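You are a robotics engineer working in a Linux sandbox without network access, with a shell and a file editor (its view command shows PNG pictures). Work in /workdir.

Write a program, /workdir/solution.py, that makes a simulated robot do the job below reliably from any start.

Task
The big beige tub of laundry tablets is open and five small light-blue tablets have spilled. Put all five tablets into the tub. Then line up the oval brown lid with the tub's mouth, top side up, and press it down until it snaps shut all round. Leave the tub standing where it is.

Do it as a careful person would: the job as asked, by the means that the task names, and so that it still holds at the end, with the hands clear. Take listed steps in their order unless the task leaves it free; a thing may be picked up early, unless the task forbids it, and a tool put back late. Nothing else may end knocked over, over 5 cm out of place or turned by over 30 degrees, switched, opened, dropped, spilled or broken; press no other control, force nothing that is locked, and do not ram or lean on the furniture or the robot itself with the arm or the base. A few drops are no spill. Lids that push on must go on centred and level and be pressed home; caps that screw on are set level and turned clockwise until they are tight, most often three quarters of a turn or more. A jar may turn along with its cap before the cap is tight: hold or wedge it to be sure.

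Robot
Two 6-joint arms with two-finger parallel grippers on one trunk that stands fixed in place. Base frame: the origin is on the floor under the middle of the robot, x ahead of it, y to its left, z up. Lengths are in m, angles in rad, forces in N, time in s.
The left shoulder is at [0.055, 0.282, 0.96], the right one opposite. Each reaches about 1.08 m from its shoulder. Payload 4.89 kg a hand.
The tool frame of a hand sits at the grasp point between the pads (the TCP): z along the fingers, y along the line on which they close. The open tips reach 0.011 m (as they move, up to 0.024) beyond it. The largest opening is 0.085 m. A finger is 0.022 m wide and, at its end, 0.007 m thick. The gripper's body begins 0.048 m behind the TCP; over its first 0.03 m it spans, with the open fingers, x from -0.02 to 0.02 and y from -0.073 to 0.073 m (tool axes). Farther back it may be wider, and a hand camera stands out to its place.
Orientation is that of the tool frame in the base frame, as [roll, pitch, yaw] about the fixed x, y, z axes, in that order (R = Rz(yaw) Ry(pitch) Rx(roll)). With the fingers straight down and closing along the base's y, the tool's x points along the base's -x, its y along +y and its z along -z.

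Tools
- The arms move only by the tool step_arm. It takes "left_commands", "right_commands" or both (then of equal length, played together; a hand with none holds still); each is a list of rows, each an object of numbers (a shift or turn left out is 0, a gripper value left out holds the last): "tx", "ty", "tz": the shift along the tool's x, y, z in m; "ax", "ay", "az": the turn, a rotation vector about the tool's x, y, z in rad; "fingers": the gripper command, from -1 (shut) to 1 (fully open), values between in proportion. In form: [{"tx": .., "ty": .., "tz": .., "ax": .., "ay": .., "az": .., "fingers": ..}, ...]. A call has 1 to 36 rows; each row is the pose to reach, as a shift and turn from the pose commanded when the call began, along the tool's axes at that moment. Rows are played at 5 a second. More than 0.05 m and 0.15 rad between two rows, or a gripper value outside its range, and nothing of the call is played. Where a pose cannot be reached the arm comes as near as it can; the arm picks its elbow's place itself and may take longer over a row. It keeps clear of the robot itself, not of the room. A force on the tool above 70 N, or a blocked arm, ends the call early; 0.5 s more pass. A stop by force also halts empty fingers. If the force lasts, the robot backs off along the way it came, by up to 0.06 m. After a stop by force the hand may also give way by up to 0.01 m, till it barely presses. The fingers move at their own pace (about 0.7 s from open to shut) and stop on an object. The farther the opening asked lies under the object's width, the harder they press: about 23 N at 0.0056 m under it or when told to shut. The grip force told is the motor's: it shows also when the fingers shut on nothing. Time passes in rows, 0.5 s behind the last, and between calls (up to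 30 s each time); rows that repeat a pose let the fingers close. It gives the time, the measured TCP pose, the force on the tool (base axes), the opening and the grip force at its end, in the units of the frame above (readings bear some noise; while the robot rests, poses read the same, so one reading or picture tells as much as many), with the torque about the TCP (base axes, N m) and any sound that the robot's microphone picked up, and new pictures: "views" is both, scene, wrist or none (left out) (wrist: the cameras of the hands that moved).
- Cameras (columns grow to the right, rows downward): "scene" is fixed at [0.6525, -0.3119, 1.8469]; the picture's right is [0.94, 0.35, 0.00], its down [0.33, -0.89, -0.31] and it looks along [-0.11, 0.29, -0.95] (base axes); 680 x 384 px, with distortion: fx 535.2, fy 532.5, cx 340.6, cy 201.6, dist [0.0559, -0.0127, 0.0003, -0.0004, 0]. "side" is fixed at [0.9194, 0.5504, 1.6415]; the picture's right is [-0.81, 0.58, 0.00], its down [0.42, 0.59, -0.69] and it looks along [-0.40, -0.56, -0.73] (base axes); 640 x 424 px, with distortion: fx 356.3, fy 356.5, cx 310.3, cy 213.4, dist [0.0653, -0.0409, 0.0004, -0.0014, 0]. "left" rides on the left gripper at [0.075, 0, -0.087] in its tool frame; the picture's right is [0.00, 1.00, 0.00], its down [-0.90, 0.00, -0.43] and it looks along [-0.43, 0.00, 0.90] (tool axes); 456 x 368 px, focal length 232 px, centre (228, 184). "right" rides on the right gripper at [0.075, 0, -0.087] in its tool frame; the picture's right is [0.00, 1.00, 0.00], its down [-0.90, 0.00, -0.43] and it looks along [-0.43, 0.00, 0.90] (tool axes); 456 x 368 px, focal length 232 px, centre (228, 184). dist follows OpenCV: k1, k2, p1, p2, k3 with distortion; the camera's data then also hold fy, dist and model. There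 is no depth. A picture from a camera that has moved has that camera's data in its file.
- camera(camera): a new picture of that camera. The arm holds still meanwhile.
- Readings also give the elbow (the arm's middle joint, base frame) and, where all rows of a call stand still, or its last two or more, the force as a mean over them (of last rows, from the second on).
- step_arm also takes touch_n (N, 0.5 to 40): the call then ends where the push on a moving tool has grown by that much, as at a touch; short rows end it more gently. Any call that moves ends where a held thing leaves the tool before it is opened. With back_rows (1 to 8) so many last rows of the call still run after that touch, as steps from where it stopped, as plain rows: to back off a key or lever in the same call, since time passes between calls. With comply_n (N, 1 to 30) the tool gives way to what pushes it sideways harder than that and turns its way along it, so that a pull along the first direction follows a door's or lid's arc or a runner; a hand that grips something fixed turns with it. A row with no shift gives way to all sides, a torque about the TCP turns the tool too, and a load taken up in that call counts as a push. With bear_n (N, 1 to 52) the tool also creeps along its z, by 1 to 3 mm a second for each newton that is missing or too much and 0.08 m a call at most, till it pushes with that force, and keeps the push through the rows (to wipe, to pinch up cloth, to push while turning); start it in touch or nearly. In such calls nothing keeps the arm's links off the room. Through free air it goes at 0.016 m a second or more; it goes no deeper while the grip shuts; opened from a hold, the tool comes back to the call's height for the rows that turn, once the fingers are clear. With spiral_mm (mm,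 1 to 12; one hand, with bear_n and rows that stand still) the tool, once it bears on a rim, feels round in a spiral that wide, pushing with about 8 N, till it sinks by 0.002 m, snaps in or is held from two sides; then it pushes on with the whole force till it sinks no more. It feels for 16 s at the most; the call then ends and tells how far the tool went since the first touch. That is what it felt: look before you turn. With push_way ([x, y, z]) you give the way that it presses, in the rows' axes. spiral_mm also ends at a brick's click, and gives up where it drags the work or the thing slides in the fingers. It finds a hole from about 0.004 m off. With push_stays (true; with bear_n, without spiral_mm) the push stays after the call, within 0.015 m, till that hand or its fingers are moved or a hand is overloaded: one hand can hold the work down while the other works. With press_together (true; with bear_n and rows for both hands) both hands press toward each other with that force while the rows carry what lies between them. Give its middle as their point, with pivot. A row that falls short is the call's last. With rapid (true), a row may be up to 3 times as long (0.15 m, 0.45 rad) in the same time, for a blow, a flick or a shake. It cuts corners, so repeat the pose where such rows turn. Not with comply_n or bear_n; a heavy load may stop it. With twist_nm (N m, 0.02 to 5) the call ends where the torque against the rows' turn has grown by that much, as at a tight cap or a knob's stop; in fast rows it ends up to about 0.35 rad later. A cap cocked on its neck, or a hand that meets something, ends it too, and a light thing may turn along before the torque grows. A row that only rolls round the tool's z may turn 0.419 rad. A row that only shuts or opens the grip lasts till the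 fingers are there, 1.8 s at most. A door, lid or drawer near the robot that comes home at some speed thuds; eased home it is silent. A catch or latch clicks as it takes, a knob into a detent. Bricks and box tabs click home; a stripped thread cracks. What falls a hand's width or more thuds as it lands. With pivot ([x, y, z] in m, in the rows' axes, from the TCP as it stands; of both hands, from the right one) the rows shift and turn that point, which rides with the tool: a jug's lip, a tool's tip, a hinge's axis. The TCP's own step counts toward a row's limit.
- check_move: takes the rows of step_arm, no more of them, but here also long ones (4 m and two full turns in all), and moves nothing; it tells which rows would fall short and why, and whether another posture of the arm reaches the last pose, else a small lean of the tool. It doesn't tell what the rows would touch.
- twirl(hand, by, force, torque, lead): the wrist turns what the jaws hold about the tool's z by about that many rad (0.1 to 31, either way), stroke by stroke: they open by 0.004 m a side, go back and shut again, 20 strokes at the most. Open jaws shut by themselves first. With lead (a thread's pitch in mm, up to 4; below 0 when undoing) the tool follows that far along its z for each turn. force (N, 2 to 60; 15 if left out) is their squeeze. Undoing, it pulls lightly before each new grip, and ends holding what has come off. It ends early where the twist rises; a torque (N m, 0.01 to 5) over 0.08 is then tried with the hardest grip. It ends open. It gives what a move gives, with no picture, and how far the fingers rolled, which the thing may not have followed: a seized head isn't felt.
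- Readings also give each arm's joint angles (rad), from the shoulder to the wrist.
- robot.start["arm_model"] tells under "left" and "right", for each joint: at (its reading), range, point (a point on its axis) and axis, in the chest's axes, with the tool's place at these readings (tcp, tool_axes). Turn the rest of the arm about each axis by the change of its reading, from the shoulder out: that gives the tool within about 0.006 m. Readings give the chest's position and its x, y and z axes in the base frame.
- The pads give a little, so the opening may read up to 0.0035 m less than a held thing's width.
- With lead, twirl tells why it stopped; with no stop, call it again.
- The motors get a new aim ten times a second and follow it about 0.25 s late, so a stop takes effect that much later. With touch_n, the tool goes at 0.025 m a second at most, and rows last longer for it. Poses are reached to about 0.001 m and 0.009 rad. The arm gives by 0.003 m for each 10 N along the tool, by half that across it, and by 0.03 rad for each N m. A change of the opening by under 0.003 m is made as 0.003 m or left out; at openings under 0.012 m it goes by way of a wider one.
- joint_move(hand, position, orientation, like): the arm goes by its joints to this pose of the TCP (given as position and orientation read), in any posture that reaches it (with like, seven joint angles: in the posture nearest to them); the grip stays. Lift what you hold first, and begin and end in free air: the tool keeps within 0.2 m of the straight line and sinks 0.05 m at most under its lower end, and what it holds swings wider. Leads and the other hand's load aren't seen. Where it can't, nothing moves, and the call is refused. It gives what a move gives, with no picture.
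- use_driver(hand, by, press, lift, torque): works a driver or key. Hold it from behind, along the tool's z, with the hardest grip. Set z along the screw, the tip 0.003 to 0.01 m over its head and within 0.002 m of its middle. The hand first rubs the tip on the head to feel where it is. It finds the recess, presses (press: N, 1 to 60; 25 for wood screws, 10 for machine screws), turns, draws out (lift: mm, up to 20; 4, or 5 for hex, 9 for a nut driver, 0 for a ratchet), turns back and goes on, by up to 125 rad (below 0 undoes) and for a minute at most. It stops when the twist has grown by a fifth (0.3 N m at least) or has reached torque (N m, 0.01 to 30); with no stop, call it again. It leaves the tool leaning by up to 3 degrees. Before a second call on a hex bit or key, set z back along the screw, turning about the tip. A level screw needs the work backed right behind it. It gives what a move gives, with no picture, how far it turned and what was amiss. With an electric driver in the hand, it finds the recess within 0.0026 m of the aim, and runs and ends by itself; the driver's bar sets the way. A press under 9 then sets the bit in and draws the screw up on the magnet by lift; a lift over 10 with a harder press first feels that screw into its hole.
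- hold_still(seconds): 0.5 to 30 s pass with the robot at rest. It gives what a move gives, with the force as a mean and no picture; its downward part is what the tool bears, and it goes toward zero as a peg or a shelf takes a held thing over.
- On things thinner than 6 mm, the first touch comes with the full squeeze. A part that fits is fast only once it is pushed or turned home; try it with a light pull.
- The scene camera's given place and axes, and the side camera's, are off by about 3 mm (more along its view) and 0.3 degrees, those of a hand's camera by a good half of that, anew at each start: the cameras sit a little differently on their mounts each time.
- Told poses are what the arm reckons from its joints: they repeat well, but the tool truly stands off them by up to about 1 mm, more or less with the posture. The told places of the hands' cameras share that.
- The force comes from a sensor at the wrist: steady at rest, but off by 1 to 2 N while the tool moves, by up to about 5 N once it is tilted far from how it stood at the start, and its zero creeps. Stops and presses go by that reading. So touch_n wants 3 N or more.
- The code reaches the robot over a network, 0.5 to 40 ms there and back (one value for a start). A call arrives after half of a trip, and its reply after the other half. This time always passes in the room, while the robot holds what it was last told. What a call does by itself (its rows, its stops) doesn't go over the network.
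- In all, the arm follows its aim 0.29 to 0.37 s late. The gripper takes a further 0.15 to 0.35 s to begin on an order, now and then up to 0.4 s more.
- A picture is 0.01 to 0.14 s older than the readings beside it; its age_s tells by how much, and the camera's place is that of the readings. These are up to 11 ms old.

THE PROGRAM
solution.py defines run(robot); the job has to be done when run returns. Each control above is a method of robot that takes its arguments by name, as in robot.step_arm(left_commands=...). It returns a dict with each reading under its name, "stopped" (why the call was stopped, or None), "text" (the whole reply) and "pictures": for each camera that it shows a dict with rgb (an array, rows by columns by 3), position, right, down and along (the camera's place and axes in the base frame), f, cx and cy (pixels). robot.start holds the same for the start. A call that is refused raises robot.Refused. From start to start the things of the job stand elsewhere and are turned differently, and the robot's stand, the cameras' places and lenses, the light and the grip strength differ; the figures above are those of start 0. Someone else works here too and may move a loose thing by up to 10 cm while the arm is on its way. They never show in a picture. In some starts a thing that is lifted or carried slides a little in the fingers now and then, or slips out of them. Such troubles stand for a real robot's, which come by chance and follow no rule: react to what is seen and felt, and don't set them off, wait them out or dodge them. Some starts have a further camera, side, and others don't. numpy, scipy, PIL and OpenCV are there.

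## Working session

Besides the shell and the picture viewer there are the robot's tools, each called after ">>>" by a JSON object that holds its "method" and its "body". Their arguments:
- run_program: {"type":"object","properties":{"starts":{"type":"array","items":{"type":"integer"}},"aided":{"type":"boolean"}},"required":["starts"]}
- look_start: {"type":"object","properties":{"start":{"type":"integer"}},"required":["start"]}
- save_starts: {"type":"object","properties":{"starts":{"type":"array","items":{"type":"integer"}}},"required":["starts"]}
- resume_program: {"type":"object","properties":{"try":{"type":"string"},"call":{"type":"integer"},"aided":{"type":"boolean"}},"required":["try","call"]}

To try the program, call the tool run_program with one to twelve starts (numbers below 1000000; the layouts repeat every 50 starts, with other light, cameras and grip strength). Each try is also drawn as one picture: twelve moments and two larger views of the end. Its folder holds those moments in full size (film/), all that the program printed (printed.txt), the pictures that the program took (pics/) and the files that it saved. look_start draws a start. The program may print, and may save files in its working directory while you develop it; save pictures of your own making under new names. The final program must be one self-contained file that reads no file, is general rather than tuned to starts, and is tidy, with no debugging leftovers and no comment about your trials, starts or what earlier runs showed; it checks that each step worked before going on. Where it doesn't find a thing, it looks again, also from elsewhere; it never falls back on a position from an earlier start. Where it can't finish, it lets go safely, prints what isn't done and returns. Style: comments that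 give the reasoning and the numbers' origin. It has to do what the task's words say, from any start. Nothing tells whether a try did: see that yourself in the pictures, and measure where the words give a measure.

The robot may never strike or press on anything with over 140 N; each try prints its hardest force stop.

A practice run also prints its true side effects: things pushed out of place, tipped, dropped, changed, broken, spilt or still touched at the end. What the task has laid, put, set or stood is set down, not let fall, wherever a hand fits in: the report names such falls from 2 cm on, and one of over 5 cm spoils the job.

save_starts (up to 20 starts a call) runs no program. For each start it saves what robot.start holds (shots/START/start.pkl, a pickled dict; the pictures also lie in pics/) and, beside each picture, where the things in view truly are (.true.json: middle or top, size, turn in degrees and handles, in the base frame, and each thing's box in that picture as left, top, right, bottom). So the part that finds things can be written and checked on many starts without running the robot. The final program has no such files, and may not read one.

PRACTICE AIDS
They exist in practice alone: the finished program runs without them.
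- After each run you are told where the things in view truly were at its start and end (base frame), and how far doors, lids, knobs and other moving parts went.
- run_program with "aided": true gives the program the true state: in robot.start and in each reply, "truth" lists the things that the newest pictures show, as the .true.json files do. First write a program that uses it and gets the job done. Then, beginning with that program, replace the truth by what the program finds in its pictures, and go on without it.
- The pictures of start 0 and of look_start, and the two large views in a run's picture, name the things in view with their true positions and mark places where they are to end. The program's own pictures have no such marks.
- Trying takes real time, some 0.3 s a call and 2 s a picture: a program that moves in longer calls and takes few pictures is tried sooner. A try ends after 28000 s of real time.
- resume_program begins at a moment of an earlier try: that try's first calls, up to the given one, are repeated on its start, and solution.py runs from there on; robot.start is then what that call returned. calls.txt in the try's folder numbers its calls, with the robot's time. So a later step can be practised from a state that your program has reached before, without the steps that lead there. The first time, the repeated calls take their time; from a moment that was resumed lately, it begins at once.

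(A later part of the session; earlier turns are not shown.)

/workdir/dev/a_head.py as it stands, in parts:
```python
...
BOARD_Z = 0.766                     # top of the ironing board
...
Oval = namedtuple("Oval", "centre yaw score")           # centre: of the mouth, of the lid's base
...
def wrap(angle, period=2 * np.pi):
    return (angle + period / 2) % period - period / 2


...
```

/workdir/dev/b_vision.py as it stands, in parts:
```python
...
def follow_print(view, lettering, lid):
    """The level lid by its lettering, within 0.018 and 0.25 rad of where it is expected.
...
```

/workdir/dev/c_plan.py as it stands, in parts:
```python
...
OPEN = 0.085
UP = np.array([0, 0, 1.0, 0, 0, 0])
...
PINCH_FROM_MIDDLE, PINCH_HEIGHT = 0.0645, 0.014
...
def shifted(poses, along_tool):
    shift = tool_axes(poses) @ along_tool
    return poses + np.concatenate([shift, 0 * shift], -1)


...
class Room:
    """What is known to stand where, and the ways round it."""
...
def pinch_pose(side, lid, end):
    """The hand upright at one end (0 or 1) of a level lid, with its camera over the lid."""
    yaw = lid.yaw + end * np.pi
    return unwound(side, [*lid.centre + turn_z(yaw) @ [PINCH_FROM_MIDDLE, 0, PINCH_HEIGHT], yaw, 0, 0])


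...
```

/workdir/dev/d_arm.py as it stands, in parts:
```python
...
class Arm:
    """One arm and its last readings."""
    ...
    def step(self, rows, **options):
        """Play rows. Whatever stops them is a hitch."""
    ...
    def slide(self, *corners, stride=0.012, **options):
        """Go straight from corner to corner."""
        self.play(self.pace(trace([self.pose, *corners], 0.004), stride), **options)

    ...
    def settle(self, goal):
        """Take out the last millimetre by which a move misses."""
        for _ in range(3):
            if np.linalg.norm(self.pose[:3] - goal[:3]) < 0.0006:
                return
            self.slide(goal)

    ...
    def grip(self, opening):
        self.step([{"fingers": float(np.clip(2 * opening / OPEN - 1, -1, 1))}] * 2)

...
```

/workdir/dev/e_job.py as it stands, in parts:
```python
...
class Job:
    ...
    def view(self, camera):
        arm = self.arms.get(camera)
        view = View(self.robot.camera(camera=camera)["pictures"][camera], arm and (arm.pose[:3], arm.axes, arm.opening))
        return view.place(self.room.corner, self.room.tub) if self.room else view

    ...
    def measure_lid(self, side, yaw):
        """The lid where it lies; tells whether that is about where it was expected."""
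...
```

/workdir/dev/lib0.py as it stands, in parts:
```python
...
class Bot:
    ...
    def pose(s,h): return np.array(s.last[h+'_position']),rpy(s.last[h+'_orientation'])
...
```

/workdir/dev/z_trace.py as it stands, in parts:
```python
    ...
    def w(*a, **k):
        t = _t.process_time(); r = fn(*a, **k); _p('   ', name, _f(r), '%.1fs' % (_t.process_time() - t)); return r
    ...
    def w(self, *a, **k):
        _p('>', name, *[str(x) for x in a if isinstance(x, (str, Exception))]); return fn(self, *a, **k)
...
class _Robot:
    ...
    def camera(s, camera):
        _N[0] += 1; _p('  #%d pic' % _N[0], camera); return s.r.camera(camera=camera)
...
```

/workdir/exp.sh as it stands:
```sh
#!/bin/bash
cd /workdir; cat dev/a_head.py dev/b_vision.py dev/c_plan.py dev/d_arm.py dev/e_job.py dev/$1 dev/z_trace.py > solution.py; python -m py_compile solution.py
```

>>> {"method": "resume_program", "body": {"try": "runs/011_start1", "call": 63, "aided": true}}

```text
start 1: the program crashed; ended at 328 s after 130 calls; force stops 0; side effects: none; picture: runs/014_start1/film.png
truly, at the start (base frame, m): laundry tablet middle [0.727, 0.174, 0.775], turned 3.0 degrees; laundry tablet tub middle [0.792, -0.052, 0.872], turned -125.0 degrees; laundry tablet middle [0.815, 0.146, 0.775], turned -141.0 degrees; laundry tablet middle [0.62, 0.244, 0.775], turned -124.0 degrees; laundry tablet middle [0.629, 0.03, 0.775], turned -25.0 degrees; laundry tablet middle [0.624, 0.125, 0.775], turned 89.0 degrees
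truly, at the end (base frame, m): laundry tablet middle [0.822, -0.067, 0.779], turned -35.0 degrees; laundry tablet tub middle [0.804, -0.038, 0.872], turned -117.0 degrees; laundry tablet middle [0.777, -0.019, 0.779], turned 157.0 degrees; laundry tablet middle [0.817, -0.02, 0.784], turned 107.0 degrees; laundry tablet middle [0.771, -0.024, 0.797], turned -46.0 degrees; laundry tablet middle [0.775, -0.062, 0.789], turned 97.0 degrees; tablet tub lid middle [0.804, -0.037, 0.99], turned -124.0 degrees; ironing board middle [0.744, -0.236, 0.743], turned -90.0 degrees; iron dial middle [1.006, -0.08, 0.821], turned to 180.0 degrees (shut 0.0, open 180.0); cordless iron middle [1.007, -0.08, 0.858], turned 21.0 degrees; iron box middle [1.013, -0.175, 0.787], turned -87.0 degrees; iron box flap middle [1.019, -0.295, 0.867], turned to 11.9 degrees (shut 0.0, open 150.0); iron box lid middle [1.103, -0.17, 0.931], turned to 100.0 degrees (shut 0.0, open 110.0); clothes peg jaw middle [0.754, -0.424, 0.771], turned to -0.0 degrees (shut 0.0, open 18.0); clothes peg jaw middle [0.837, -0.419, 0.771], turned to -0.0 degrees (shut 0.0, open 18.0); clothes peg middle [0.757, -0.432, 0.771], turned 35.0 degrees
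truly, parts that move: top desk drawer slides from 0 (shut) to 400 (open) mm: 0 at the start, 0 to 0 on the way, 0 at the end; contact plate of the iron dock slides from 0 (shut) to 4 (open) mm: -0 at the start, -0 to -0 on the way, -0 at the end; iron dial turns from 0 (shut) to 180 (open) degrees: 180 at the start, 180 to 180 on the way, 180 at the end; iron box lid turns from 0 (shut) to 110 (open) degrees: 100 at the start, 100 to 100 on the way, 100 at the end; iron box flap turns from 0 (shut) to 150 (open) degrees: 11.9 at the start, 11.9 to 11.9 on the way, 11.9 at the end; clothes peg jaw turns from 0 (shut) to 18 (open) degrees: -0 at the start, -0 to -0 on the way, -0 at the end; clothes peg jaw turns from 0 (shut) to 18 (open) degrees: -0 at the start, -0 to -0 on the way, -0 at the end; wide desk drawer slides from 0 (shut) to 400 (open) mm: 0 at the start, 0 to 0 on the way, 0 at the end
   -> True [ 0.9  0.3 -0.2] 0.6 (([0.792, -0.052, 0.99], -123.0, 0), ([0.792, -0.052], -125.0))
offset 0 0
   -> True [ 0.1  0.1 -0.3] 0.6 (([0.792, -0.052, 0.99], -123.0, 0), ([0.792, -0.053], -125.0))
offset 0 0
   -> True [ 0.4  0.1 -0.3] 0.2 (([0.792, -0.053, 0.99], -124.0, 0), ([0.792, -0.053], -125.0))
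offset 0 0.001
   -> True [ 0.4 -0.1 -0.3] -2.1 (([0.792, -0.053, 0.99], -126.0, 0), ([0.792, -0.053], -125.0))
offset 0 -0.001
   -> True [ 0.3 -1.1 -0.2] 0.6 (([0.793, -0.053, 0.99], -123.0, 0), ([0.793, -0.053], -125.0))
offset 0.001 0
   -> True [ 1.  -0.1 -0.2] -0.3 (([0.793, -0.052, 0.99], -124.0, 0), ([0.793, -0.052], -125.0))
offset -0.001 0
   -> True [ 0.1 -0.1 -0.3] -0.3 (([0.792, -0.053, 0.99], -124.0, 0), ([0.792, -0.053], -125.0))
offset 0 0.0018
Traceback (most recent call last):
  File "solution.py", line 1382, in run
    _run(_Robot(robot)); _p('end')
    ~~~~^^^^^^^^^^^^^^^
  File "solution.py", line 1337, in run
    job.lift_and_lay(true._replace(centre=true.centre+turn_z(true.yaw)@[dx,dy,0]))
    ~~~~~~~~~~~~~~~~^^^^^^^^^^^^^^^^^^^^^^^^^^^^^^^^^^^^^^^^^^^^^^^^^^^^^^^^^^^^^^
  File "solution.py", line 1364, in w
    _p('>', name, *[str(x) for x in a if isinstance(x, (str, Exception))]); return fn(self, *a, **k)
                                                                                   ~~^^^^^^^^^^^^^^^
  File "solution.py", line 1255, in lift_and_lay
    self.pinch_lid(arm, self.carry.place_end)
    ~~~~~~~~~~~~~~^^^^^^^^^^^^^^^^^^^^^^^^^^^
  File "solution.py", line 1364, in w
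    _p('>', name, *[str(x) for x in a if isinstance(x, (str, Exception))]); return fn(self, *a, **k)
                                                                                   ~~^^^^^^^^^^^^^^^
  File "solution.py", line 1212, in pinch_lid
    raise Hitch("the fingers get no hold of the lid")
<run_path>.Hitch: the fingers get no hold of the lid
```

```bash
cd /workdir && grep -v '^>' runs/014_start1/trace.txt | cut -c1-150 | sed -n '18,200p' | grep -v ' pic ' | tail -100; cat runs/014_start1/calls.txt | tail -5 | cut -c1-200
```

```text
  #24 t199 r n2 [0.756, -0.107, 1.0189] [-124.3, -0.1, 0.4] F [0.4, -0.6, 0.4] w 0.0789 28.1 
    follow_print O([0.7927, -0.0538, 1.0053] y-123.5 s0.94) 0.2s
  #26 t201 r n6 [0.7542, -0.1065, 1.0012] [-125.3, 0.2, -0.3] F [0.3, 0.1, 0.2] w 0.0789 28.1 
    follow_print O([0.7918, -0.0538, 0.9876] y-124.6 s0.94) 0.2s
  #28 t203 r n3 [0.754, -0.1073, 0.9958] [-125.3, -0.1, 0.4] F [-0.1, 0.1, 1.4] w 0.0783 26.5 
  #29 t204 r n2 [0.7547, -0.1066, 0.9948] [-124.9, 0.1, -0.2] F [0.1, -0.7, 3.1] w 0.0783 26.8 
  #30 t205 r n2 [0.7546, -0.1067, 0.9944] [-124.9, 0.1, -0.2] F [-0.7, -0.6, 0.7] w 0.0853 0.1 
  #31 t207 r n6 [0.7547, -0.107, 1.02] [-124.9, 0.1, -0.2] F [-0.2, -0.2, 0.7] w 0.0853 0.1 
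  #32 t209 r n4 [0.7739, -0.0804, 1.0576] [-124.4, -0.1, 0.5] F [-0.5, -0.6, 1.2] w 0.0853 0.0 
    follow_print O([0.7918, -0.0539, 0.9808] y56.1 s0.99) 0.2s
  #34 t210 r n4 [0.7537, -0.1104, 1.0216] [-123.9, 0.1, -0.2] F [0.1, -0.6, 0.6] w 0.0853 0.0 
  #35 t212 r n4 [0.7538, -0.1113, 0.994] [-123.9, -0.4, -0.1] F [-0.2, -0.1, 1.4] w 0.0853 0.0 
  #36 t214 r n3 [0.7553, -0.1075, 0.9931] [-123.9, 0.1, -0.2] F [-0.7, -0.9, 0.9] w 0.0853 0.0 
  #37 t215 r n2 [0.7566, -0.1072, 0.9944] [-123.9, 0.2, 0.3] F [-0.2, -0.5, 1.0] w 0.0853 0.0 
  #38 t216 r n2 [0.7556, -0.1077, 0.9934] [-123.9, 0.1, -0.2] F [0.4, -0.1, 0.9] w 0.0853 0.0 
  #39 t218 r n2 [0.7557, -0.1077, 0.9939] [-123.9, -0.3, -0.0] F [0.6, -0.1, 0.7] w 0.0783 27.7 
  #40 t220 r n6 [0.7554, -0.107, 1.0191] [-123.9, 0.2, -0.3] F [-0.3, -0.7, -0.6] w 0.0783 28.3 
  #41 t221 r n2 [0.7555, -0.1072, 1.0186] [-124.4, -0.2, 0.3] F [0.1, -0.6, 0.3] w 0.0783 28.2 
    follow_print O([0.7924, -0.0533, 1.0058] y-123.8 s0.94) 0.2s
  #43 t223 r n6 [0.7545, -0.1081, 1.0007] [-124.9, 0.3, 0.1] F [-0.2, -1.2, 0.4] w 0.0783 28.0 
    follow_print O([0.792, -0.0547, 0.9879] y-124.3 s0.94) 0.2s
  #45 t224 r n3 [0.7542, -0.1077, 0.9956] [-125.0, -0.4, -0.4] F [0.5, -0.6, 0.1] w 0.078 27.7 
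  #46 t225 r n2 [0.754, -0.1074, 0.9949] [-125.0, 0.3, 0.0] F [0.6, -0.5, 0.9] w 0.078 27.7 
  #47 t227 r n2 [0.7541, -0.1074, 0.995] [-125.0, 0.3, 0.0] F [-0.1, -0.4, 1.1] w 0.0853 0.1 
  #48 t229 r n6 [0.7546, -0.1076, 1.0195] [-125.0, -0.1, 0.2] F [0.1, -0.3, 0.8] w 0.0853 0.1 
  #49 t230 r n4 [0.7741, -0.08, 1.057] [-124.4, -0.1, -0.2] F [-0.4, -0.5, 0.6] w 0.0853 0.0 
    follow_print O([0.792, -0.0537, 0.9809] y55.8 s0.99) 0.2s
  #51 t232 r n4 [0.7536, -0.1097, 1.0222] [-124.4, -0.1, 0.3] F [-0.4, -0.1, 0.2] w 0.0853 0.1 
  #52 t234 r n4 [0.7533, -0.1108, 0.9938] [-123.9, 0.4, 0.1] F [-0.4, -1.2, 0.9] w 0.0853 0.1 
  #53 t235 r n3 [0.7559, -0.1072, 0.994] [-124.4, -0.2, -0.3] F [-0.8, -0.3, 0.1] w 0.0853 0.1 
  #54 t237 r n2 [0.7561, -0.1062, 0.9944] [-124.4, -0.2, -0.2] F [-1.3, -1.2, 3.6] w 0.08 29.0 
  #55 t239 r n6 [0.7556, -0.1074, 1.0178] [-123.9, -0.2, 0.1] F [-0.4, -0.3, 0.2] w 0.08 28.8 
  #56 t240 r n2 [0.7545, -0.1073, 1.0195] [-124.4, 0.3, -0.0] F [0.0, -1.2, 0.4] w 0.08 28.9 
    follow_print O([0.7909, -0.055, 1.0063] y-123.8 s0.94) 0.2s
  #58 t242 r n6 [0.7544, -0.1053, 1.001] [-125.4, -0.1, -0.0] F [-0.4, -0.7, 1.0] w 0.08 28.0 
    follow_print O([0.7916, -0.0539, 0.9876] y-124.8 s0.94) 0.2s
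  #60 t244 r n3 [0.7538, -0.1053, 0.9945] [-125.0, -0.0, -0.1] F [0.9, -1.6, 1.9] w 0.0795 28.3 
  #61 t245 r n2 [0.755, -0.1046, 0.9956] [-125.0, -0.1, -0.0] F [-1.0, -0.6, 0.5] w 0.0795 28.5 
  #62 t246 r n2 [0.7542, -0.1052, 0.9946] [-125.0, 0.0, -0.0] F [1.1, -1.0, 1.1] w 0.0795 28.1 
  #63 t247 r n2 [0.7542, -0.1052, 0.9946] [-125.0, 0.0, -0.0] F [-0.2, -0.8, 1.1] w 0.0853 0.0 
  #64 t249 r n6 [0.7539, -0.1051, 1.0201] [-125.0, 0.0, -0.0] F [-0.5, -0.5, 0.2] w 0.0853 0.1 
  #65 t250 r n4 [0.7736, -0.0798, 1.0572] [-124.5, -0.1, -0.1] F [-0.9, -0.6, 0.6] w 0.0853 0.0 
    follow_print O([0.7921, -0.0538, 0.9809] y53.4 s0.99) 0.2s
  #67 t252 r n4 [0.7519, -0.1089, 1.0219] [-126.0, 0.4, 0.3] F [-0.4, -0.7, 0.6] w 0.0853 0.1 
  #68 t254 r n4 [0.7509, -0.1087, 0.9936] [-127.1, -0.2, -0.1] F [0.3, -0.6, 1.3] w 0.0853 0.0 
  #69 t255 r n3 [0.7541, -0.1062, 0.9936] [-126.6, -0.2, -0.1] F [-0.2, -0.3, 0.9] w 0.0853 0.1 
  #70 t256 r n2 [0.7539, -0.1054, 0.994] [-126.1, 0.2, 0.2] F [0.1, -1.3, 0.9] w 0.0853 0.0 
  #71 t258 r n2 [0.7539, -0.1054, 0.9943] [-126.1, 0.2, 0.2] F [0.3, -1.4, 1.0] w 0.0792 28.1 
  #72 t260 r n6 [0.7541, -0.1052, 1.0188] [-126.6, 0.1, 0.2] F [-0.5, -0.6, 0.1] w 0.0792 28.4 
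  #73 t261 r n2 [0.7556, -0.1081, 1.0186] [-124.5, -0.1, -0.4] F [0.1, -0.7, -0.1] w 0.0792 28.1 
    follow_print O([0.7924, -0.0552, 1.0043] y-124.4 s0.94) 0.2s
  #75 t263 r n6 [0.7556, -0.1074, 1.0017] [-124.5, -0.0, 0.0] F [0.2, -0.5, 1.5] w 0.0792 28.3 
    follow_print O([0.7925, -0.0549, 0.9879] y-124.4 s0.94) 0.2s
  #77 t264 r n3 [0.7562, -0.1073, 0.9948] [-124.4, -0.0, 0.0] F [-1.0, -0.8, 1.0] w 0.0789 27.8 
  #78 t266 r n2 [0.7562, -0.1072, 0.9948] [-124.4, -0.0, 0.0] F [-0.2, -0.9, 1.3] w 0.0853 0.1 
  #79 t268 r n6 [0.7561, -0.1073, 1.0196] [-124.4, -0.0, 0.0] F [-0.4, -0.8, 0.6] w 0.0853 0.1 
  #80 t269 r n4 [0.774, -0.0798, 1.0577] [-124.4, -0.0, 0.0] F [-0.7, -1.2, 0.7] w 0.0853 0.0 
    follow_print O([0.793, -0.0545, 0.9809] y56.2 s0.99) 0.2s
  #82 t271 r n4 [0.7547, -0.1111, 1.0215] [-123.9, 0.0, -0.0] F [-0.2, -0.1, 0.7] w 0.0853 0.0 
  #83 t273 r n4 [0.7546, -0.1112, 0.994] [-123.9, 0.0, -0.0] F [0.1, -1.1, 1.3] w 0.0853 0.0 
  #84 t274 r n3 [0.7577, -0.1084, 0.994] [-123.9, 0.0, -0.0] F [-0.7, -0.5, 1.0] w 0.0853 0.0 
  #85 t275 r n2 [0.7566, -0.1083, 0.9937] [-123.9, 0.0, -0.0] F [0.0, -0.6, -0.4] w 0.0853 0.2 
  #86 t277 r n2 [0.7566, -0.1083, 0.994] [-123.4, -0.0, 0.0] F [0.3, -1.0, 1.3] w 0.0783 27.8 
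  #87 t279 r n6 [0.7576, -0.1077, 1.0187] [-123.9, -0.1, -0.1] F [-0.6, -0.5, -0.1] w 0.0783 28.7 
  #88 t280 r n2 [0.7556, -0.1064, 1.0183] [-124.4, 0.1, 0.4] F [0.2, -0.9, 0.0] w 0.0783 28.4 
    follow_print O([0.7928, -0.0527, 1.0055] y-123.8 s0.94) 0.2s
  #90 t282 r n6 [0.755, -0.1072, 1.0015] [-124.9, -0.1, -0.1] F [-0.4, -1.2, 0.3] w 0.0783 27.5 
    follow_print O([0.7927, -0.0538, 0.9881] y-124.3 s0.94) 0.2s
  #92 t284 r n3 [0.7547, -0.1062, 0.9952] [-125.0, -0.1, -0.1] F [0.7, -1.1, 1.6] w 0.0783 27.9 
  #93 t285 r n2 [0.7547, -0.1062, 0.9952] [-125.5, -0.1, -0.0] F [0.1, -0.4, 1.1] w 0.0853 0.1 
  #94 t287 r n6 [0.754, -0.1072, 1.0198] [-125.0, -0.0, -0.1] F [-0.2, -1.1, 0.4] w 0.0853 0.0 
  #95 t289 r n4 [0.7739, -0.0789, 1.0573] [-123.9, -0.1, -0.2] F [-0.7, -0.3, 0.4] w 0.0853 0.1 
    follow_print O([0.7925, -0.0533, 0.9809] y55.2 s0.99) 0.2s
  #97 t290 r n4 [0.7537, -0.1103, 1.0217] [-124.9, 0.5, 0.1] F [0.0, 0.1, 1.6] w 0.0853 0.0 
  #98 t292 r n4 [0.7533, -0.1093, 0.9939] [-124.9, -0.0, 0.3] F [-0.4, -0.1, 1.1] w 0.0853 0.0 
  #99 t294 r n3 [0.7564, -0.1053, 0.9941] [-124.9, -0.2, -0.2] F [0.1, -0.7, 0.8] w 0.0853 0.0 
  #100 t294 r n2 [0.7558, -0.1066, 0.9939] [-124.4, -0.2, -0.2] F [-0.3, -0.4, 0.4] w 0.0853 0.1 
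  #101 t297 r n2 [0.7551, -0.1064, 0.9942] [-124.4, -0.1, -0.1] F [0.1, -0.1, 3.5] w 0.0783 28.0 
  #102 t298 r n6 [0.756, -0.1068, 1.0185] [-124.9, -0.1, 0.2] F [0.6, -0.7, 0.3] w 0.0783 27.7 
  #103 t300 r n2 [0.7546, -0.1079, 1.0192] [-124.3, 0.4, 0.1] F [-0.4, 0.1, 0.6] w 0.0783 28.1 
    follow_print O([0.7921, -0.0547, 1.0061] y-124.7 s0.94) 0.3s
  #105 t302 r n6 [0.7544, -0.1089, 1.0007] [-124.4, -0.2, 0.1] F [0.2, -0.6, 0.6] w 0.0783 28.3 
    follow_print O([0.7918, -0.0557, 0.9876] y-124.7 s0.94) 0.2s
  #107 t303 r n3 [0.7544, -0.1081, 0.9948] [-123.8, -0.4, -0.4] F [0.0, -0.9, 1.8] w 0.0777 26.6 
  #108 t305 r n2 [0.7544, -0.1081, 0.9949] [-123.8, -0.4, -0.4] F [0.2, -1.0, 2.0] w 0.0853 0.1 
  #109 t306 r n6 [0.7531, -0.1078, 1.0202] [-124.3, 0.2, -0.0] F [0.8, -0.3, 0.6] w 0.0853 0.1 
  #110 t308 r n4 [0.7744, -0.0805, 1.0571] [-124.3, 0.2, -0.0] F [-0.4, -0.7, 0.8] w 0.0853 0.1 
    follow_print O([0.792, -0.054, 0.9809] y55.2 s0.99) 0.2s
  #112 t310 r n4 [0.7524, -0.1099, 1.0219] [-124.8, -0.2, 0.1] F [-0.2, -0.8, 0.5] w 0.0853 0.0 
  #113 t312 r n4 [0.7531, -0.1103, 0.9939] [-124.8, -0.3, 0.1] F [0.3, -0.5, 1.8] w 0.0853 0.0 
  #114 t313 r n3 [0.7553, -0.1074, 0.9939] [-124.8, 0.2, -0.0] F [-0.5, -1.0, 1.4] w 0.0853 0.0 
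  #115 t315 r n2 [0.7553, -0.107, 0.9933] [-124.9, 0.2, -0.0] F [-0.5, -0.9, 1.1] w 0.0716 0.0 
  #116 t317 r n2 [0.7553, -0.107, 0.9933] [-124.9, 0.2, -0.0] F [-0.4, -1.0, 1.2] w 0.0853 0.0 
  #117 t318 r n3 [0.7581, -0.1031, 0.9943] [-124.4, 0.3, -0.1] F [-0.6, -1.5, 1.0] w 0.0853 0.2 
  #118 t320 r n2 [0.7584, -0.1027, 0.9945] [-124.4, 0.3, -0.1] F [-0.9, -1.0, 0.4] w 0.0713 0.0 
  #119 t322 r n2 [0.7584, -0.1027, 0.9945] [-124.4, 0.3, -0.1] F [-1.0, -1.1, 0.6] w 0.0853 0.0 
  #120 t323 r n3 [0.7602, -0.0989, 0.9936] [-124.9, -0.3, 0.1] F [0.3, -0.2, 0.8] w 0.0853 0.0 
  #121 t324 r n2 [0.7612, -0.0992, 0.9936] [-124.9, 0.2, -0.0] F [-0.1, -0.7, 1.6] w 0.0853 0.1 
  #122 t326 r n2 [0.7614, -0.0987, 0.9937] [-124.9, 0.2, -0.1] F [0.0, -0.1, 0.6] w 0.0708 0.0 
  #123 t328 r n2 [0.7614, -0.0987, 0.9937] [-124.9, 0.2, -0.1] F [-0.3, -0.1, 0.9] w 0.0847 0.0 
189 321.6 s step_arm
190 322.8 s step_arm
191 323.9 s step_arm
192 326.1 s step_arm
193 327.6 s step_arm
```

```bash
cd /workdir && cat dev/e1.py dev/e2.py | cut -c1-220; for r in 005 006; do echo == $r; cut -c1-260 runs/${r}_start0/printed.txt | sed 's/ q \[[^]]*\]//' | head -40; done
```

```text
def run(robot):
    b=Bot(robot)
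    print(robot.start.get('truth'))
    L=np.array([0.645,-0.247,0.78])
    b.go('left',[0.4,0.4,1.25],down(0))
    b.go('right',[0.5,-0.22,1.1],down(0))
    for cam,xh in [((0.645,-0.247,0.97),(-1,0,0)),((0.52,-0.247,0.92),(-1,0,0))]:
        p,R=b.look('right',cam,L,xh); b.go('right',p,R); rep=robot.camera(camera='right'); print(rep['text'], rep.keys())
    for cam in [(0.46,-0.24,0.86),(0.44,-0.24,0.815)]:
        p,R=b.look('right',cam,L+[0,0,-0.03],(-1,0,-1)); 
        b.go('right',p,R); b.pic('right')
    b.go('right',[0.48,-0.22,1.0],down(0))
    b.go('right',[0.45,-0.2,1.15],down(0))
    for cam in [(0.62,-0.024,1.16),(0.53,-0.024,1.13)]:
        p,R=b.look('right',cam,(0.62,-0.024,0.97),(-1,0,0)); 
        b.go('right',p,R); b.pic('right')
    b.go('right',[0.42,-0.03,1.1],down(0))
    for cam in [(0.36,-0.024,1.02)]:
        p,R=b.look('right',cam,(0.62,-0.024,0.9),(-1,0,-1)); 
        b.go('right',p,R); b.pic('right')
    b.pic('side')
def run(robot):
    b=Bot(robot)
    # fingertip reach against opening
    b.go('left',[0.75,0.13,0.9],down(0))
    for w in (0.085,0.07,0.05,0.028,0.0):
        b.go('left',[0.75,0.13,0.80],down(0),w=w,hold=4,quiet=True)
        b.go('left',[0.75,0.13,0.765],down(0),step=0.002,touch_n=3)
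    b.go('left',[0.75,0.13,0.9],down(0),w=0.085)
    b.go('left',[0.5,0.3,1.15],down(0))
    R=down(-np.pi/2)
    print(R)
    y=-0.25-0.066
    b.go('right',[0.65,y,1.0],R)
    b.go('right',[0.65,y,0.82],R,hold=1); b.pic('right')
    b.go('right',[0.65,y,0.7795],R,step=0.01,hold=1); b.pic('right')
    b.grip('right',0.07); b.pic('right')
    b.go('right',[0.65,y,0.81],R,step=0.005); b.pic('right'); b.pic('side')
    for i in range(3):
        b.say('right','hold',b.upd(robot.hold_still(seconds=5))); b.pic('right')
    print(robot.camera(camera='right').get('truth'))
== 005
[{'name': 'laundry tablet', 'centre': [0.817, 0.263, 0.775], 'size': [0.038, 0.028, 0.018], 'yaw': -114.0, 'tilt': 0, 'foot_top_z': [0.766, 0.784]}, {'name': 'laundry tablet tub', 'centre': [0.62, -0.024, 0.872], 'size': [0.216, 0.146, 0.212], 'yaw': 91.0, 'ti
go left t 1.7 want [0.4  0.4  1.25] at [0.3995, 0.3996, 1.25] [-3.139, 0.002, 3.14] F [-0.2, 0.0, -0.1] T [0.0, -0.05, 0.01] w 0.0851 0.1 stop None ["left joints allow a turn about the tool's z of: [2.618, -3
go right t 3.8 want [ 0.5  -0.22  1.1 ] at [0.5001, -0.2203, 1.1004] [3.142, -0.003, 3.141] F [0.4, -0.2, 0.1] T [0.03, 0.05, -0.01] w 0.0851 0.0 stop None ["right joints allow a turn about the tool's z of: [2
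go right t 6.2 want [ 0.6754 -0.247   0.8592] at [0.6765, -0.2463, 0.8591] [3.14, -0.44, -3.138] F [-0.9, 0.5, -0.5] T [-0.1, -0.08, 0.06] w 0.0851 0.0 stop None ["right joints allow a turn about the tool's z o
taken dict_keys(['stopped', 'text', 'taken', 'truth', 'pictures'])
go right t 8.1 want [ 0.6165 -0.247   0.8576] at [0.6159, -0.2469, 0.858] [-3.14, 0.284, -3.14] F [1.5, -0.4, -0.1] T [0.05, 0.19, -0.01] w 0.0851 0.0 stop None ["right joints allow a turn about the tool's z of: 
taken dict_keys(['stopped', 'text', 'taken', 'truth', 'pictures'])
go right t 9.5 want [ 0.5707 -0.2433  0.8296] at [0.5714, -0.2434, 0.8298] [-3.112, 0.592, 3.135] F [2.7, -0.9, -0.9] T [0.12, 0.25, 0.02] w 0.0851 0.1 stop None ["right joints allow a turn about the tool's z of
go right t 10.6 want [ 0.5547 -0.2431  0.8105] at [0.5546, -0.2426, 0.8102] [-3.101, 0.819, -3.141] F [3.0, -0.6, -0.5] T [0.05, 0.26, 0.01] w 0.0851 0.2 stop None ["right joints allow a turn about the tool's z 
go right t 13.6 want [ 0.48 -0.22  1.  ] at [0.4806, -0.2212, 0.9998] [3.138, 0.004, 3.14] F [1.0, -0.3, -1.4] T [0.03, 0.15, -0.02] w 0.0851 0.0 stop None ["right joints allow a turn about the tool's z of: [2.7
go right t 15.3 want [ 0.45 -0.2   1.15] at [0.4499, -0.1994, 1.1496] [3.142, 0.002, 3.14] F [-0.1, 0.1, -0.7] T [-0.02, -0.02, -0.02] w 0.0851 0.1 stop None ["right joints allow a turn about the tool's z of: 
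go right t 17.7 want [ 0.6504 -0.024   1.0492] at [0.6497, -0.0234, 1.0475] [3.14, -0.452, -3.14] F [-0.9, 0.3, -1.4] T [-0.07, -0.04, 0.04] w 0.0851 0.3 stop None ["right joints allow a turn about the tool's z o
go right t 19.4 want [ 0.6108 -0.024   1.0484] at [0.6107, -0.0246, 1.0494] [3.14, 0.072, -3.14] F [1.3, 0.2, -0.4] T [-0.02, 0.19, -0.01] w 0.0851 0.1 stop None ["right joints allow a turn about the tool's z o
go right t 21.2 want [ 0.42 -0.03  1.1 ] at [0.42, -0.03, 1.0995] [3.14, 0.004, -3.14] F [0.2, 0.1, -0.3] T [-0.01, 0.04, -0.01] w 0.0851 0.0 stop None ["right joints allow a turn about the tool's z of: [2.443,
go right t 24.2 want [ 0.4733 -0.024   1.0012] at [0.4724, -0.0239, 1.0014] [-3.136, 0.691, -3.14] F [2.5, -1.0, -1.1] T [0.1, 0.19, 0.04] w 0.0851 0.0 stop None ["right joints allow a turn about the tool's z of
== 006
go left t 2.9 want [0.75 0.13 0.9 ] at [0.7501, 0.1295, 0.9] [3.14, -0.004, 3.14] F [0.0, 0.3, 0.2] T [-0.06, -0.01, -0.01] w 0.0851 0.0 stop None ["left joints allow a turn about the tool's z of: [3.142, -2.793
go left t 8.4 want [0.75  0.13  0.765] at [0.7504, 0.1302, 0.7766] [-3.141, -0.003, 3.14] F [0.1, 0.4, 1.2] T [-0.04, -0.02, 0.0] w 0.0851 0.1 stop stopped in row 15 (left hand): the force on the tool changed by
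go left t 13.1 want [0.75  0.13  0.765] at [0.7502, 0.1303, 0.7821] [3.14, 0.002, -3.136] F [0.1, 0.3, 0.5] T [-0.06, 0.0, -0.02] w 0.0704 0.4 stop stopped in row 12 (left hand): the force on the tool changed b
go left t 17.2 want [0.75  0.13  0.765] at [0.7497, 0.129, 0.7868] [-3.141, 0.0, 3.138] F [0.0, 0.0, 0.5] T [-0.06, -0.03, 0.0] w 0.0504 0.8 stop stopped in row 9 (left hand): the force on the tool changed by as
go left t 20.9 want [0.75  0.13  0.765] at [0.7499, 0.1307, 0.7895] [-3.141, 0.0, 3.14] F [0.4, 0.1, 0.7] T [-0.04, 0.03, -0.01] w 0.0283 0.0 stop stopped in row 8 (left hand): the force on the tool changed by a
go left t 24.7 want [0.75  0.13  0.765] at [0.7501, 0.1297, 0.7898] [3.142, 0.0, -3.135] F [-0.1, 0.2, 0.8] T [-0.02, -0.09, 0.0] w 0.0 13.5 stop stopped in row 8 (left hand): the force on the tool changed by as 
go left t 26.6 want [0.75 0.13 0.9 ] at [0.7499, 0.13, 0.9001] [3.14, -0.002, 3.14] F [-0.3, 0.1, -0.3] T [0.0, -0.05, 0.0] w 0.0851 0.2 stop None ["left joints allow a turn about the tool's z of: [3.142, -2.79
go left t 29.3 want [0.5  0.3  1.15] at [0.5005, 0.3013, 1.1498] [-3.141, 0.002, 3.14] F [-0.5, 0.2, -0.5] T [-0.02, -0.09, -0.02] w 0.0851 0.2 stop None ["left joints allow a turn about the tool's z of: [2.
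[[-2.22044605e-16  1.00000000e+00  0.00000000e+00]
 [ 1.00000000e+00  2.22044605e-16  0.00000000e+00]
 [ 0.00000000e+00  0.00000000e+00 -1.00000000e+00]]
go right t 32.6 want [ 0.65  -0.316  1.   ] at [0.651, -0.3163, 1.0] [3.14, 0.0, 1.573] F [0.1, 0.0, -0.6] T [-0.02, -0.01, 0.0] w 0.0851 0.1 stop None ["right joints allow a turn about the tool's z of: [1.396
go right t 34.5 want [ 0.65  -0.316  0.82 ] at [0.6486, -0.3161, 0.8197] [3.14, 0.0, 1.574] F [0.6, -0.3, -0.4] T [0.04, 0.09, 0.01] w 0.0851 0.0 stop None ["right joints allow a turn about the tool's z of: [1.
go right t 36.5 want [ 0.65   -0.316   0.7795] at [0.65, -0.3157, 0.7793] [3.141, 0.0, 1.564] F [-0.1, 0.2, 0.2] T [-0.04, -0.01, 0.01] w 0.0851 0.1 stop None ["right joints allow a turn about the tool's z of:
grip right t 38.6 want None at [0.65, -0.3156, 0.7796] [-3.141, 0.0, 1.566] F [-0.6, 0.4, 0.5] T [-0.04, -0.05, 0.03] w 0.078 21.9 stop None ["right joints allow a turn about the tool's z of: [1.396, -4.538]"]
go right t 40.8 want [ 0.65  -0.316  0.81 ] at [0.6498, -0.3154, 0.8099] [-3.141, 0.0, 1.573] F [0.0, -0.2, -1.1] T [0.03, 0.01, -0.02] w 0.078 22.1 stop None ["right joints allow a turn about the tool's z of: 
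hold right t 46.3 want None at [0.6499, -0.3155, 0.81] [-3.141, 0.0, 1.573] F [0.0, 0.1, -1.3] T [-0.03, 0.0, -0.02] w 0.078 22.5 stop None []
hold right t 51.8 want None at [0.6499, -0.3154, 0.81] [-3.141, 0.0, 1.573] F [0.0, -0.3, -1.6] T [0.03, 0.01, -0.02] w 0.078 22.0 stop None []
hold right t 57.4 want None at [0.6499, -0.3155, 0.81] [-3.141, 0.0, 1.573] F [-0.2, -0.2, -1.5] T [0.02, -0.02, -0.03] w 0.078 22.4 stop None []
[{'name': 'laundry tablet', 'centre': [0.817, 0.263, 0.775], 'size': [0.038, 0.028, 0.018], 'yaw': -114.0, 'tilt': 0, 'foot_top_z': [0.766, 0.784]}, {'name': 'laundry tablet tub', 'centre': [0.62, -0.024, 0.872], 'size': [0.216, 0.146, 0.212], 'yaw': 91.0, 'ti
```

```bash
cd /workdir && cat > dev/x2.py <<'EOF'

def run(robot):
    job=Job(robot); job.room=room=Room(job.arms,np.array([0.57,0.282]),Oval(np.array([0.7912,-0.0517,0.978]),np.radians(55.9),1))
    room.lid=home=Oval(np.array([0.699,-0.297,BOARD_Z]),np.pi/2,1)
    arm=job.arms['right']; job.measure_lid('right',-np.pi/2)
    def rel():
        l=follow_print(job.view('right'),job.lettering,Oval(shifted(arm.pose,[0.062,0,0.014])[:3],arm.pose[3],1))
        q=(l.centre-arm.pose[:3])@arm.axes
        return '(%.1f %.1f %.1f y%.1f s%.2f)'%(*(q*1000),np.degrees(wrap(l.yaw-arm.pose[3],np.pi)),l.score), l
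    for d in (0.066,0.065,0.064,0.063,0.062,0.061,0.060,0.059,0.057,0.054):
      try:
        p=shifted(pinch_pose('right',room.lid,1),[PINCH_FROM_MIDDLE-d,0,0]); out=shifted(p,[d-0.069,0,0])
        arm.slide(out+0.02*UP,out); arm.slide(p,stride=0.002); arm.settle(p)
        a,_=rel(); F=arm.force; arm.grip(0.071); w=[arm.opening]; b,_=rel()
        arm.slide(p+0.015*UP,stride=0.006); w.append(arm.opening)
        for k in range(2):
            arm.step([{'ty':0.02*(-1)**i,'tz':-0.01*(i%2)} for i in range(8)]+[{}]*2); w.append(arm.opening)
        c,_=rel()
        arm.slide(p+0.001*UP,stride=0.004); w.append(arm.opening); arm.grip(OPEN); e,_=rel()
        arm.slide(out,stride=0.003); f,l=rel()
        print(d,'open',a,F,'shut',b,'w',w,'shaken',c,'released',e,'out',f)
        room.lid=Oval(np.r_[l.centre[:2],BOARD_Z],np.pi/2+wrap(l.yaw-np.pi/2,np.pi),1)
      except Hitch as h:
        print(d,'open',a,'shut',b,w,h); arm.grip(OPEN); arm.slide(arm.pose+0.05*UP)
        job.measure_lid('right',-np.pi/2) or job.measure_lid('right',-np.pi/2)
EOF
./exp.sh x2.py
```

```text
(no output)
```

>>> {"method": "resume_program", "body": {"try": "runs/011_start1", "call": 63}}

```text
start 1: the program ran to its end; ended at 351 s after 149 calls; force stops 0; side effects: none; picture: runs/015_start1/film.png
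truly, at the start (base frame, m): laundry tablet middle [0.727, 0.174, 0.775], turned 3.0 degrees; laundry tablet tub middle [0.792, -0.052, 0.872], turned -125.0 degrees; laundry tablet middle [0.815, 0.146, 0.775], turned -141.0 degrees; laundry tablet middle [0.62, 0.244, 0.775], turned -124.0 degrees; laundry tablet middle [0.629, 0.03, 0.775], turned -25.0 degrees; laundry tablet middle [0.624, 0.125, 0.775], turned 89.0 degrees
truly, at the end (base frame, m): laundry tablet middle [0.805, -0.084, 0.779], turned -43.0 degrees; laundry tablet tub middle [0.792, -0.052, 0.872], turned -125.0 degrees; laundry tablet middle [0.768, -0.031, 0.779], turned 149.0 degrees; laundry tablet middle [0.807, -0.038, 0.784], turned 99.0 degrees; laundry tablet middle [0.76, -0.035, 0.797], turned -55.0 degrees; laundry tablet middle [0.76, -0.073, 0.789], turned 100.0 degrees; tablet tub lid middle [0.706, -0.291, 0.776], turned -88.0 degrees; clothes peg jaw middle [0.754, -0.424, 0.771], turned to -0.0 degrees (shut 0.0, open 18.0); clothes peg middle [0.757, -0.432, 0.771], turned 35.0 degrees; clothes peg middle [0.762, -0.439, 0.771], turned -145.0 degrees; clothes peg jaw middle [0.768, -0.439, 0.781], turned to -0.0 degrees (shut 0.0, open 18.0); clothes peg middle [0.764, -0.447, 0.781], turned -13.0 degrees; clothes peg jaw middle [0.766, -0.448, 0.771], turned to -0.0 degrees (shut 0.0, open 18.0); clothes peg jaw middle [0.775, -0.453, 0.771], turned to -0.0 degrees (shut 0.0, open 18.0); clothes peg middle [0.778, -0.461, 0.771], turned 34.0 degrees; clothes peg jaw middle [0.837, -0.419, 0.771], turned to -0.0 degrees (shut 0.0, open 18.0)
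truly, parts that move: clothes peg jaw turns from 0 (shut) to 18 (open) degrees: -0 at the start, -0 to -0 on the way, -0 at the end; clothes peg jaw turns from 0 (shut) to 18 (open) degrees: -0 at the start, -0 to -0 on the way, -0 at the end; clothes peg jaw turns from 0 (shut) to 18 (open) degrees: -0 at the start, -0 to -0 on the way, -0 at the end; clothes peg jaw turns from 0 (shut) to 18 (open) degrees: -0 at the start, -0 to -0 on the way, -0 at the end; clothes peg jaw turns from 0 (shut) to 18 (open) degrees: -0 at the start, -0 to -0 on the way, -0 at the end
0.066 open (65.8 0.5 12.5 y0.2 s0.94) [-0.1  0.1  1. ] shut (65.6 0.5 12.9 y0.2 s0.95) w [0.078, 0.078, 0.078, 0.078, 0.078] shaken (65.5 0.6 13.1 y0.1 s0.94) released (66.0 0.6 14.3 y0.1 s0.94) out (68.3 -0.5 13.5 y0.6 s0.94)
0.065 open (64.4 0.1 12.7 y0.1 s0.95) [-0.5 -0.7  1.1] shut (64.8 0.3 13.2 y0.4 s0.94) w [0.0783, 0.0783, 0.0783, 0.0783, 0.0783] shaken (64.9 0.2 13.4 y0.4 s0.94) released (65.3 0.3 14.2 y0.5 s0.95) out (69.8 0.3 12.4 y0.5 s0.94)
0.064 open (63.9 -0.0 12.4 y0.0 s0.94) [-0.3  0.   0.7] shut (64.2 0.4 12.7 y0.3 s0.95) w [0.0795, 0.0795, 0.0795, 0.0795, 0.0795] shaken (64.1 0.4 12.6 y0.3 s0.95) released (64.7 0.4 14.1 y0.3 s0.95) out (70.5 0.9 12.3 y1.2 s0.94)
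0.063 open (63.1 -0.0 12.6 y0.1 s0.95) [-0.1 -0.7  0.4] shut (63.4 0.8 13.2 y-0.3 s0.94) w [0.08, 0.08, 0.08, 0.08, 0.08] shaken (63.2 0.5 13.4 y-0.4 s0.95) released (63.8 0.6 14.0 y-0.2 s0.95) out (70.5 0.1 12.3 y-0.3 s0.94)
0.062 open (62.0 0.2 12.4 y-0.3 s0.94) [-0.3 -0.4  1.1] shut (61.6 0.7 12.8 y0.0 s0.95) w [0.0815, 0.0812, 0.0812, 0.0812, 0.0812] shaken (61.8 0.9 12.8 y0.1 s0.95) released (62.3 0.6 14.8 y-0.0 s0.95) out (68.2 -0.7 11.5 y0.5 s0.94)
0.061 open (60.4 -0.7 12.0 y-0.0 s0.95) [-0.3 -0.4  1.9] shut (61.1 0.3 12.0 y0.5 s0.95) w [0.0821, 0.0821, 0.0821, 0.0821, 0.0821] shaken (61.3 0.4 12.2 y0.5 s0.95) released (61.8 0.2 14.5 y0.5 s0.95) out (69.5 1.5 13.0 y0.5 s0.94)
0.06 open (59.9 0.7 13.0 y-0.5 s0.95) [-0.6 -1.4  0.9] shut (60.0 0.6 13.4 y-0.6 s0.95) w [0.0832, 0.0832, 0.0832, 0.0832, 0.0832] shaken (59.9 0.9 13.8 y-0.6 s0.95) released (60.2 0.9 13.0 y-0.6 s0.95) out (69.0 1.1 12.4 y-0.5 s0.94)
0.059 open (59.3 0.5 12.9 y-0.1 s0.95) [-0.1 -0.8  0.8] shut (58.9 0.5 13.4 y0.1 s0.95) w [0.0841, 0.0841, 0.0841, 0.0841, 0.0841] shaken (58.8 0.8 13.4 y0.1 s0.95) released (59.0 0.6 13.6 y0.1 s0.95) out (67.8 1.4 12.6 y0.1 s0.94)
0.057 open (58.6 -0.1 13.2 y0.4 s0.95) [-0.1 -0.7  1. ] shut (58.6 0.2 13.5 y0.5 s0.95) w [0.0844, 0.0844, 0.0844, 0.0844, 0.0844] shaken (58.7 0.5 13.8 y0.5 s0.95) released (59.3 0.1 14.0 y0.5 s0.95) out (71.2 1.1 12.4 y1.1 s0.94)
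0.054 open (57.9 0.8 12.7 y-0.3 s0.95) [-0.4 -1.   0.8] shut (57.8 0.8 13.1 y-0.3 s0.95) w [0.0853, 0.0853, 0.0853, 0.0853, 0.0853] shaken (57.5 0.6 13.2 y-0.4 s0.95) released (58.4 0.8 13.8 y-0.3 s0.95) out (73.0 1.8 13.2 y-0.8 s0.94)
```

```bash
cd /workdir && sed -n 178,188p runs/014_start1/calls.txt; cat > dev/x3.py <<'EOF'

def tr(robot):
    T={t['name']:t for t in robot.r.camera(camera='right').get('truth',[])}; l=T.get('tablet tub lid'); t=T.get('laundry tablet tub')
    return l and (l['centre'],l['yaw'],l.get('tilt')), t and (t['centre'],t['yaw'],t['tilt'])
def run(robot):
    arm=Arm(robot,'right')
    print(arm.pose.round(4),tr(robot))
    for w in (0.082,0.079,0.076,0.073,0.07):
        arm.grip(w); print(w,arm.opening,arm.squeeze,arm.force,tr(robot),arm.heard)
EOF
./exp.sh x3.py
```

```text
178 306.5 s step_arm
179 307.9 s step_arm
180 308.0 s camera
181 308.2 s camera
182 309.7 s step_arm
183 311.7 s step_arm
184 312.9 s step_arm
185 315.2 s step_arm
186 316.6 s step_arm
187 317.9 s step_arm
188 320.1 s step_arm
```

>>> {"method": "resume_program", "body": {"try": "runs/014_start1", "call": 184, "aided": true}}

```text
start 1: the program crashed; ended at 319 s after 10 calls; force stops 0; side effects: none; picture: runs/016_start1/film.png
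truly, at the start (base frame, m): laundry tablet middle [0.727, 0.174, 0.775], turned 3.0 degrees; laundry tablet tub middle [0.792, -0.052, 0.872], turned -125.0 degrees; laundry tablet middle [0.815, 0.146, 0.775], turned -141.0 degrees; laundry tablet middle [0.62, 0.244, 0.775], turned -124.0 degrees; laundry tablet middle [0.629, 0.03, 0.775], turned -25.0 degrees; laundry tablet middle [0.624, 0.125, 0.775], turned 89.0 degrees
truly, at the end (base frame, m): laundry tablet tub middle [0.795, -0.047, 0.872], turned -121.0 degrees; laundry tablet middle [0.764, -0.07, 0.789], turned 107.0 degrees; tablet tub lid middle [0.795, -0.046, 0.99], turned -119.0 degrees; ironing board middle [0.744, -0.236, 0.743], turned -90.0 degrees; iron dial middle [1.006, -0.08, 0.821], turned to 180.0 degrees (shut 0.0, open 180.0); cordless iron middle [1.007, -0.08, 0.858], turned 21.0 degrees; iron box flap middle [1.019, -0.295, 0.867], turned to 11.9 degrees (shut 0.0, open 150.0); iron box middle [1.013, -0.175, 0.787], turned -87.0 degrees; iron box lid middle [1.103, -0.17, 0.931], turned to 100.0 degrees (shut 0.0, open 110.0); clothes peg jaw middle [0.754, -0.424, 0.771], turned to -0.0 degrees (shut 0.0, open 18.0); clothes peg jaw middle [0.837, -0.419, 0.771], turned to -0.0 degrees (shut 0.0, open 18.0); clothes peg middle [0.757, -0.432, 0.771], turned 35.0 degrees; clothes peg jaw middle [0.768, -0.439, 0.781], turned to -0.0 degrees (shut 0.0, open 18.0); clothes peg middle [0.839, -0.428, 0.771], turned 27.0 degrees; clothes peg middle [0.762, -0.439, 0.771], turned -145.0 degrees; clothes peg middle [0.764, -0.447, 0.781], turned -13.0 degrees
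truly, parts that move: iron dial turns from 0 (shut) to 180 (open) degrees: 180 at the start, 180 to 180 on the way, 180 at the end; iron box lid turns from 0 (shut) to 110 (open) degrees: 100 at the start, 100 to 100 on the way, 100 at the end; iron box flap turns from 0 (shut) to 150 (open) degrees: 11.9 at the start, 11.9 to 11.9 on the way, 11.9 at the end; clothes peg jaw turns from 0 (shut) to 18 (open) degrees: -0 at the start, -0 to -0 on the way, -0 at the end; clothes peg jaw turns from 0 (shut) to 18 (open) degrees: -0 at the start, -0 to -0 on the way, -0 at the end; clothes peg jaw turns from 0 (shut) to 18 (open) degrees: -0 at the start, -0 to -0 on the way, -0 at the end; clothes peg jaw turns from 0 (shut) to 18 (open) degrees: -0 at the start, -0 to -0 on the way, -0 at the end; clothes peg jaw turns from 0 (shut) to 18 (open) degrees: -0 at the start, -0 to -0 on the way, -0 at the end
[ 7.5530e-01 -1.0750e-01  9.9410e-01 -2.1786e+00  4.1000e-03 -4.0000e-04] (([0.792, -0.053, 0.99], -124.0, 0), ([0.792, -0.053, 0.872], -125.0, 0))
0.082 0.0824 0.1 [ 0.1 -1.3  1.3] (([0.792, -0.053, 0.99], -124.0, 0), ([0.792, -0.053, 0.872], -125.0, 0)) []
0.079 0.0792 0.0 [-0.3 -1.1  1.2] (([0.793, -0.053, 0.99], -124.0, 0), ([0.792, -0.053, 0.872], -125.0, 0)) []
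0.076 0.078 17.6 [-0.4 -1.2  1.6] (([0.792, -0.053, 0.99], -123.0, 0), ([0.792, -0.053, 0.872], -125.0, 0)) []
0.073 0.078 18.1 [-0.4 -1.1  1.9] (([0.792, -0.053, 0.99], -123.0, 0), ([0.792, -0.053, 0.872], -125.0, 0)) []
Traceback (most recent call last):
  File "solution.py", line 1375, in run
    _run(_Robot(robot)); _p('end')
    ~~~~^^^^^^^^^^^^^^^
  File "solution.py", line 1332, in run
    arm.grip(w); print(w,arm.opening,arm.squeeze,arm.force,tr(robot),arm.heard)
    ~~~~~~~~^^^
  File "solution.py", line 901, in grip
    self.step([{"fingers": float(np.clip(2 * opening / OPEN - 1, -1, 1))}] * 2)
    ~~~~~~~~~^^^^^^^^^^^^^^^^^^^^^^^^^^^^^^^^^^^^^^^^^^^^^^^^^^^^^^^^^^^^^^^^^^
  File "solution.py", line 847, in step
    raise Hitch(reply["stopped"].split(";")[0])
<run_path>.Hitch: stopped in row 2 (right hand): the held thing left the tool
```

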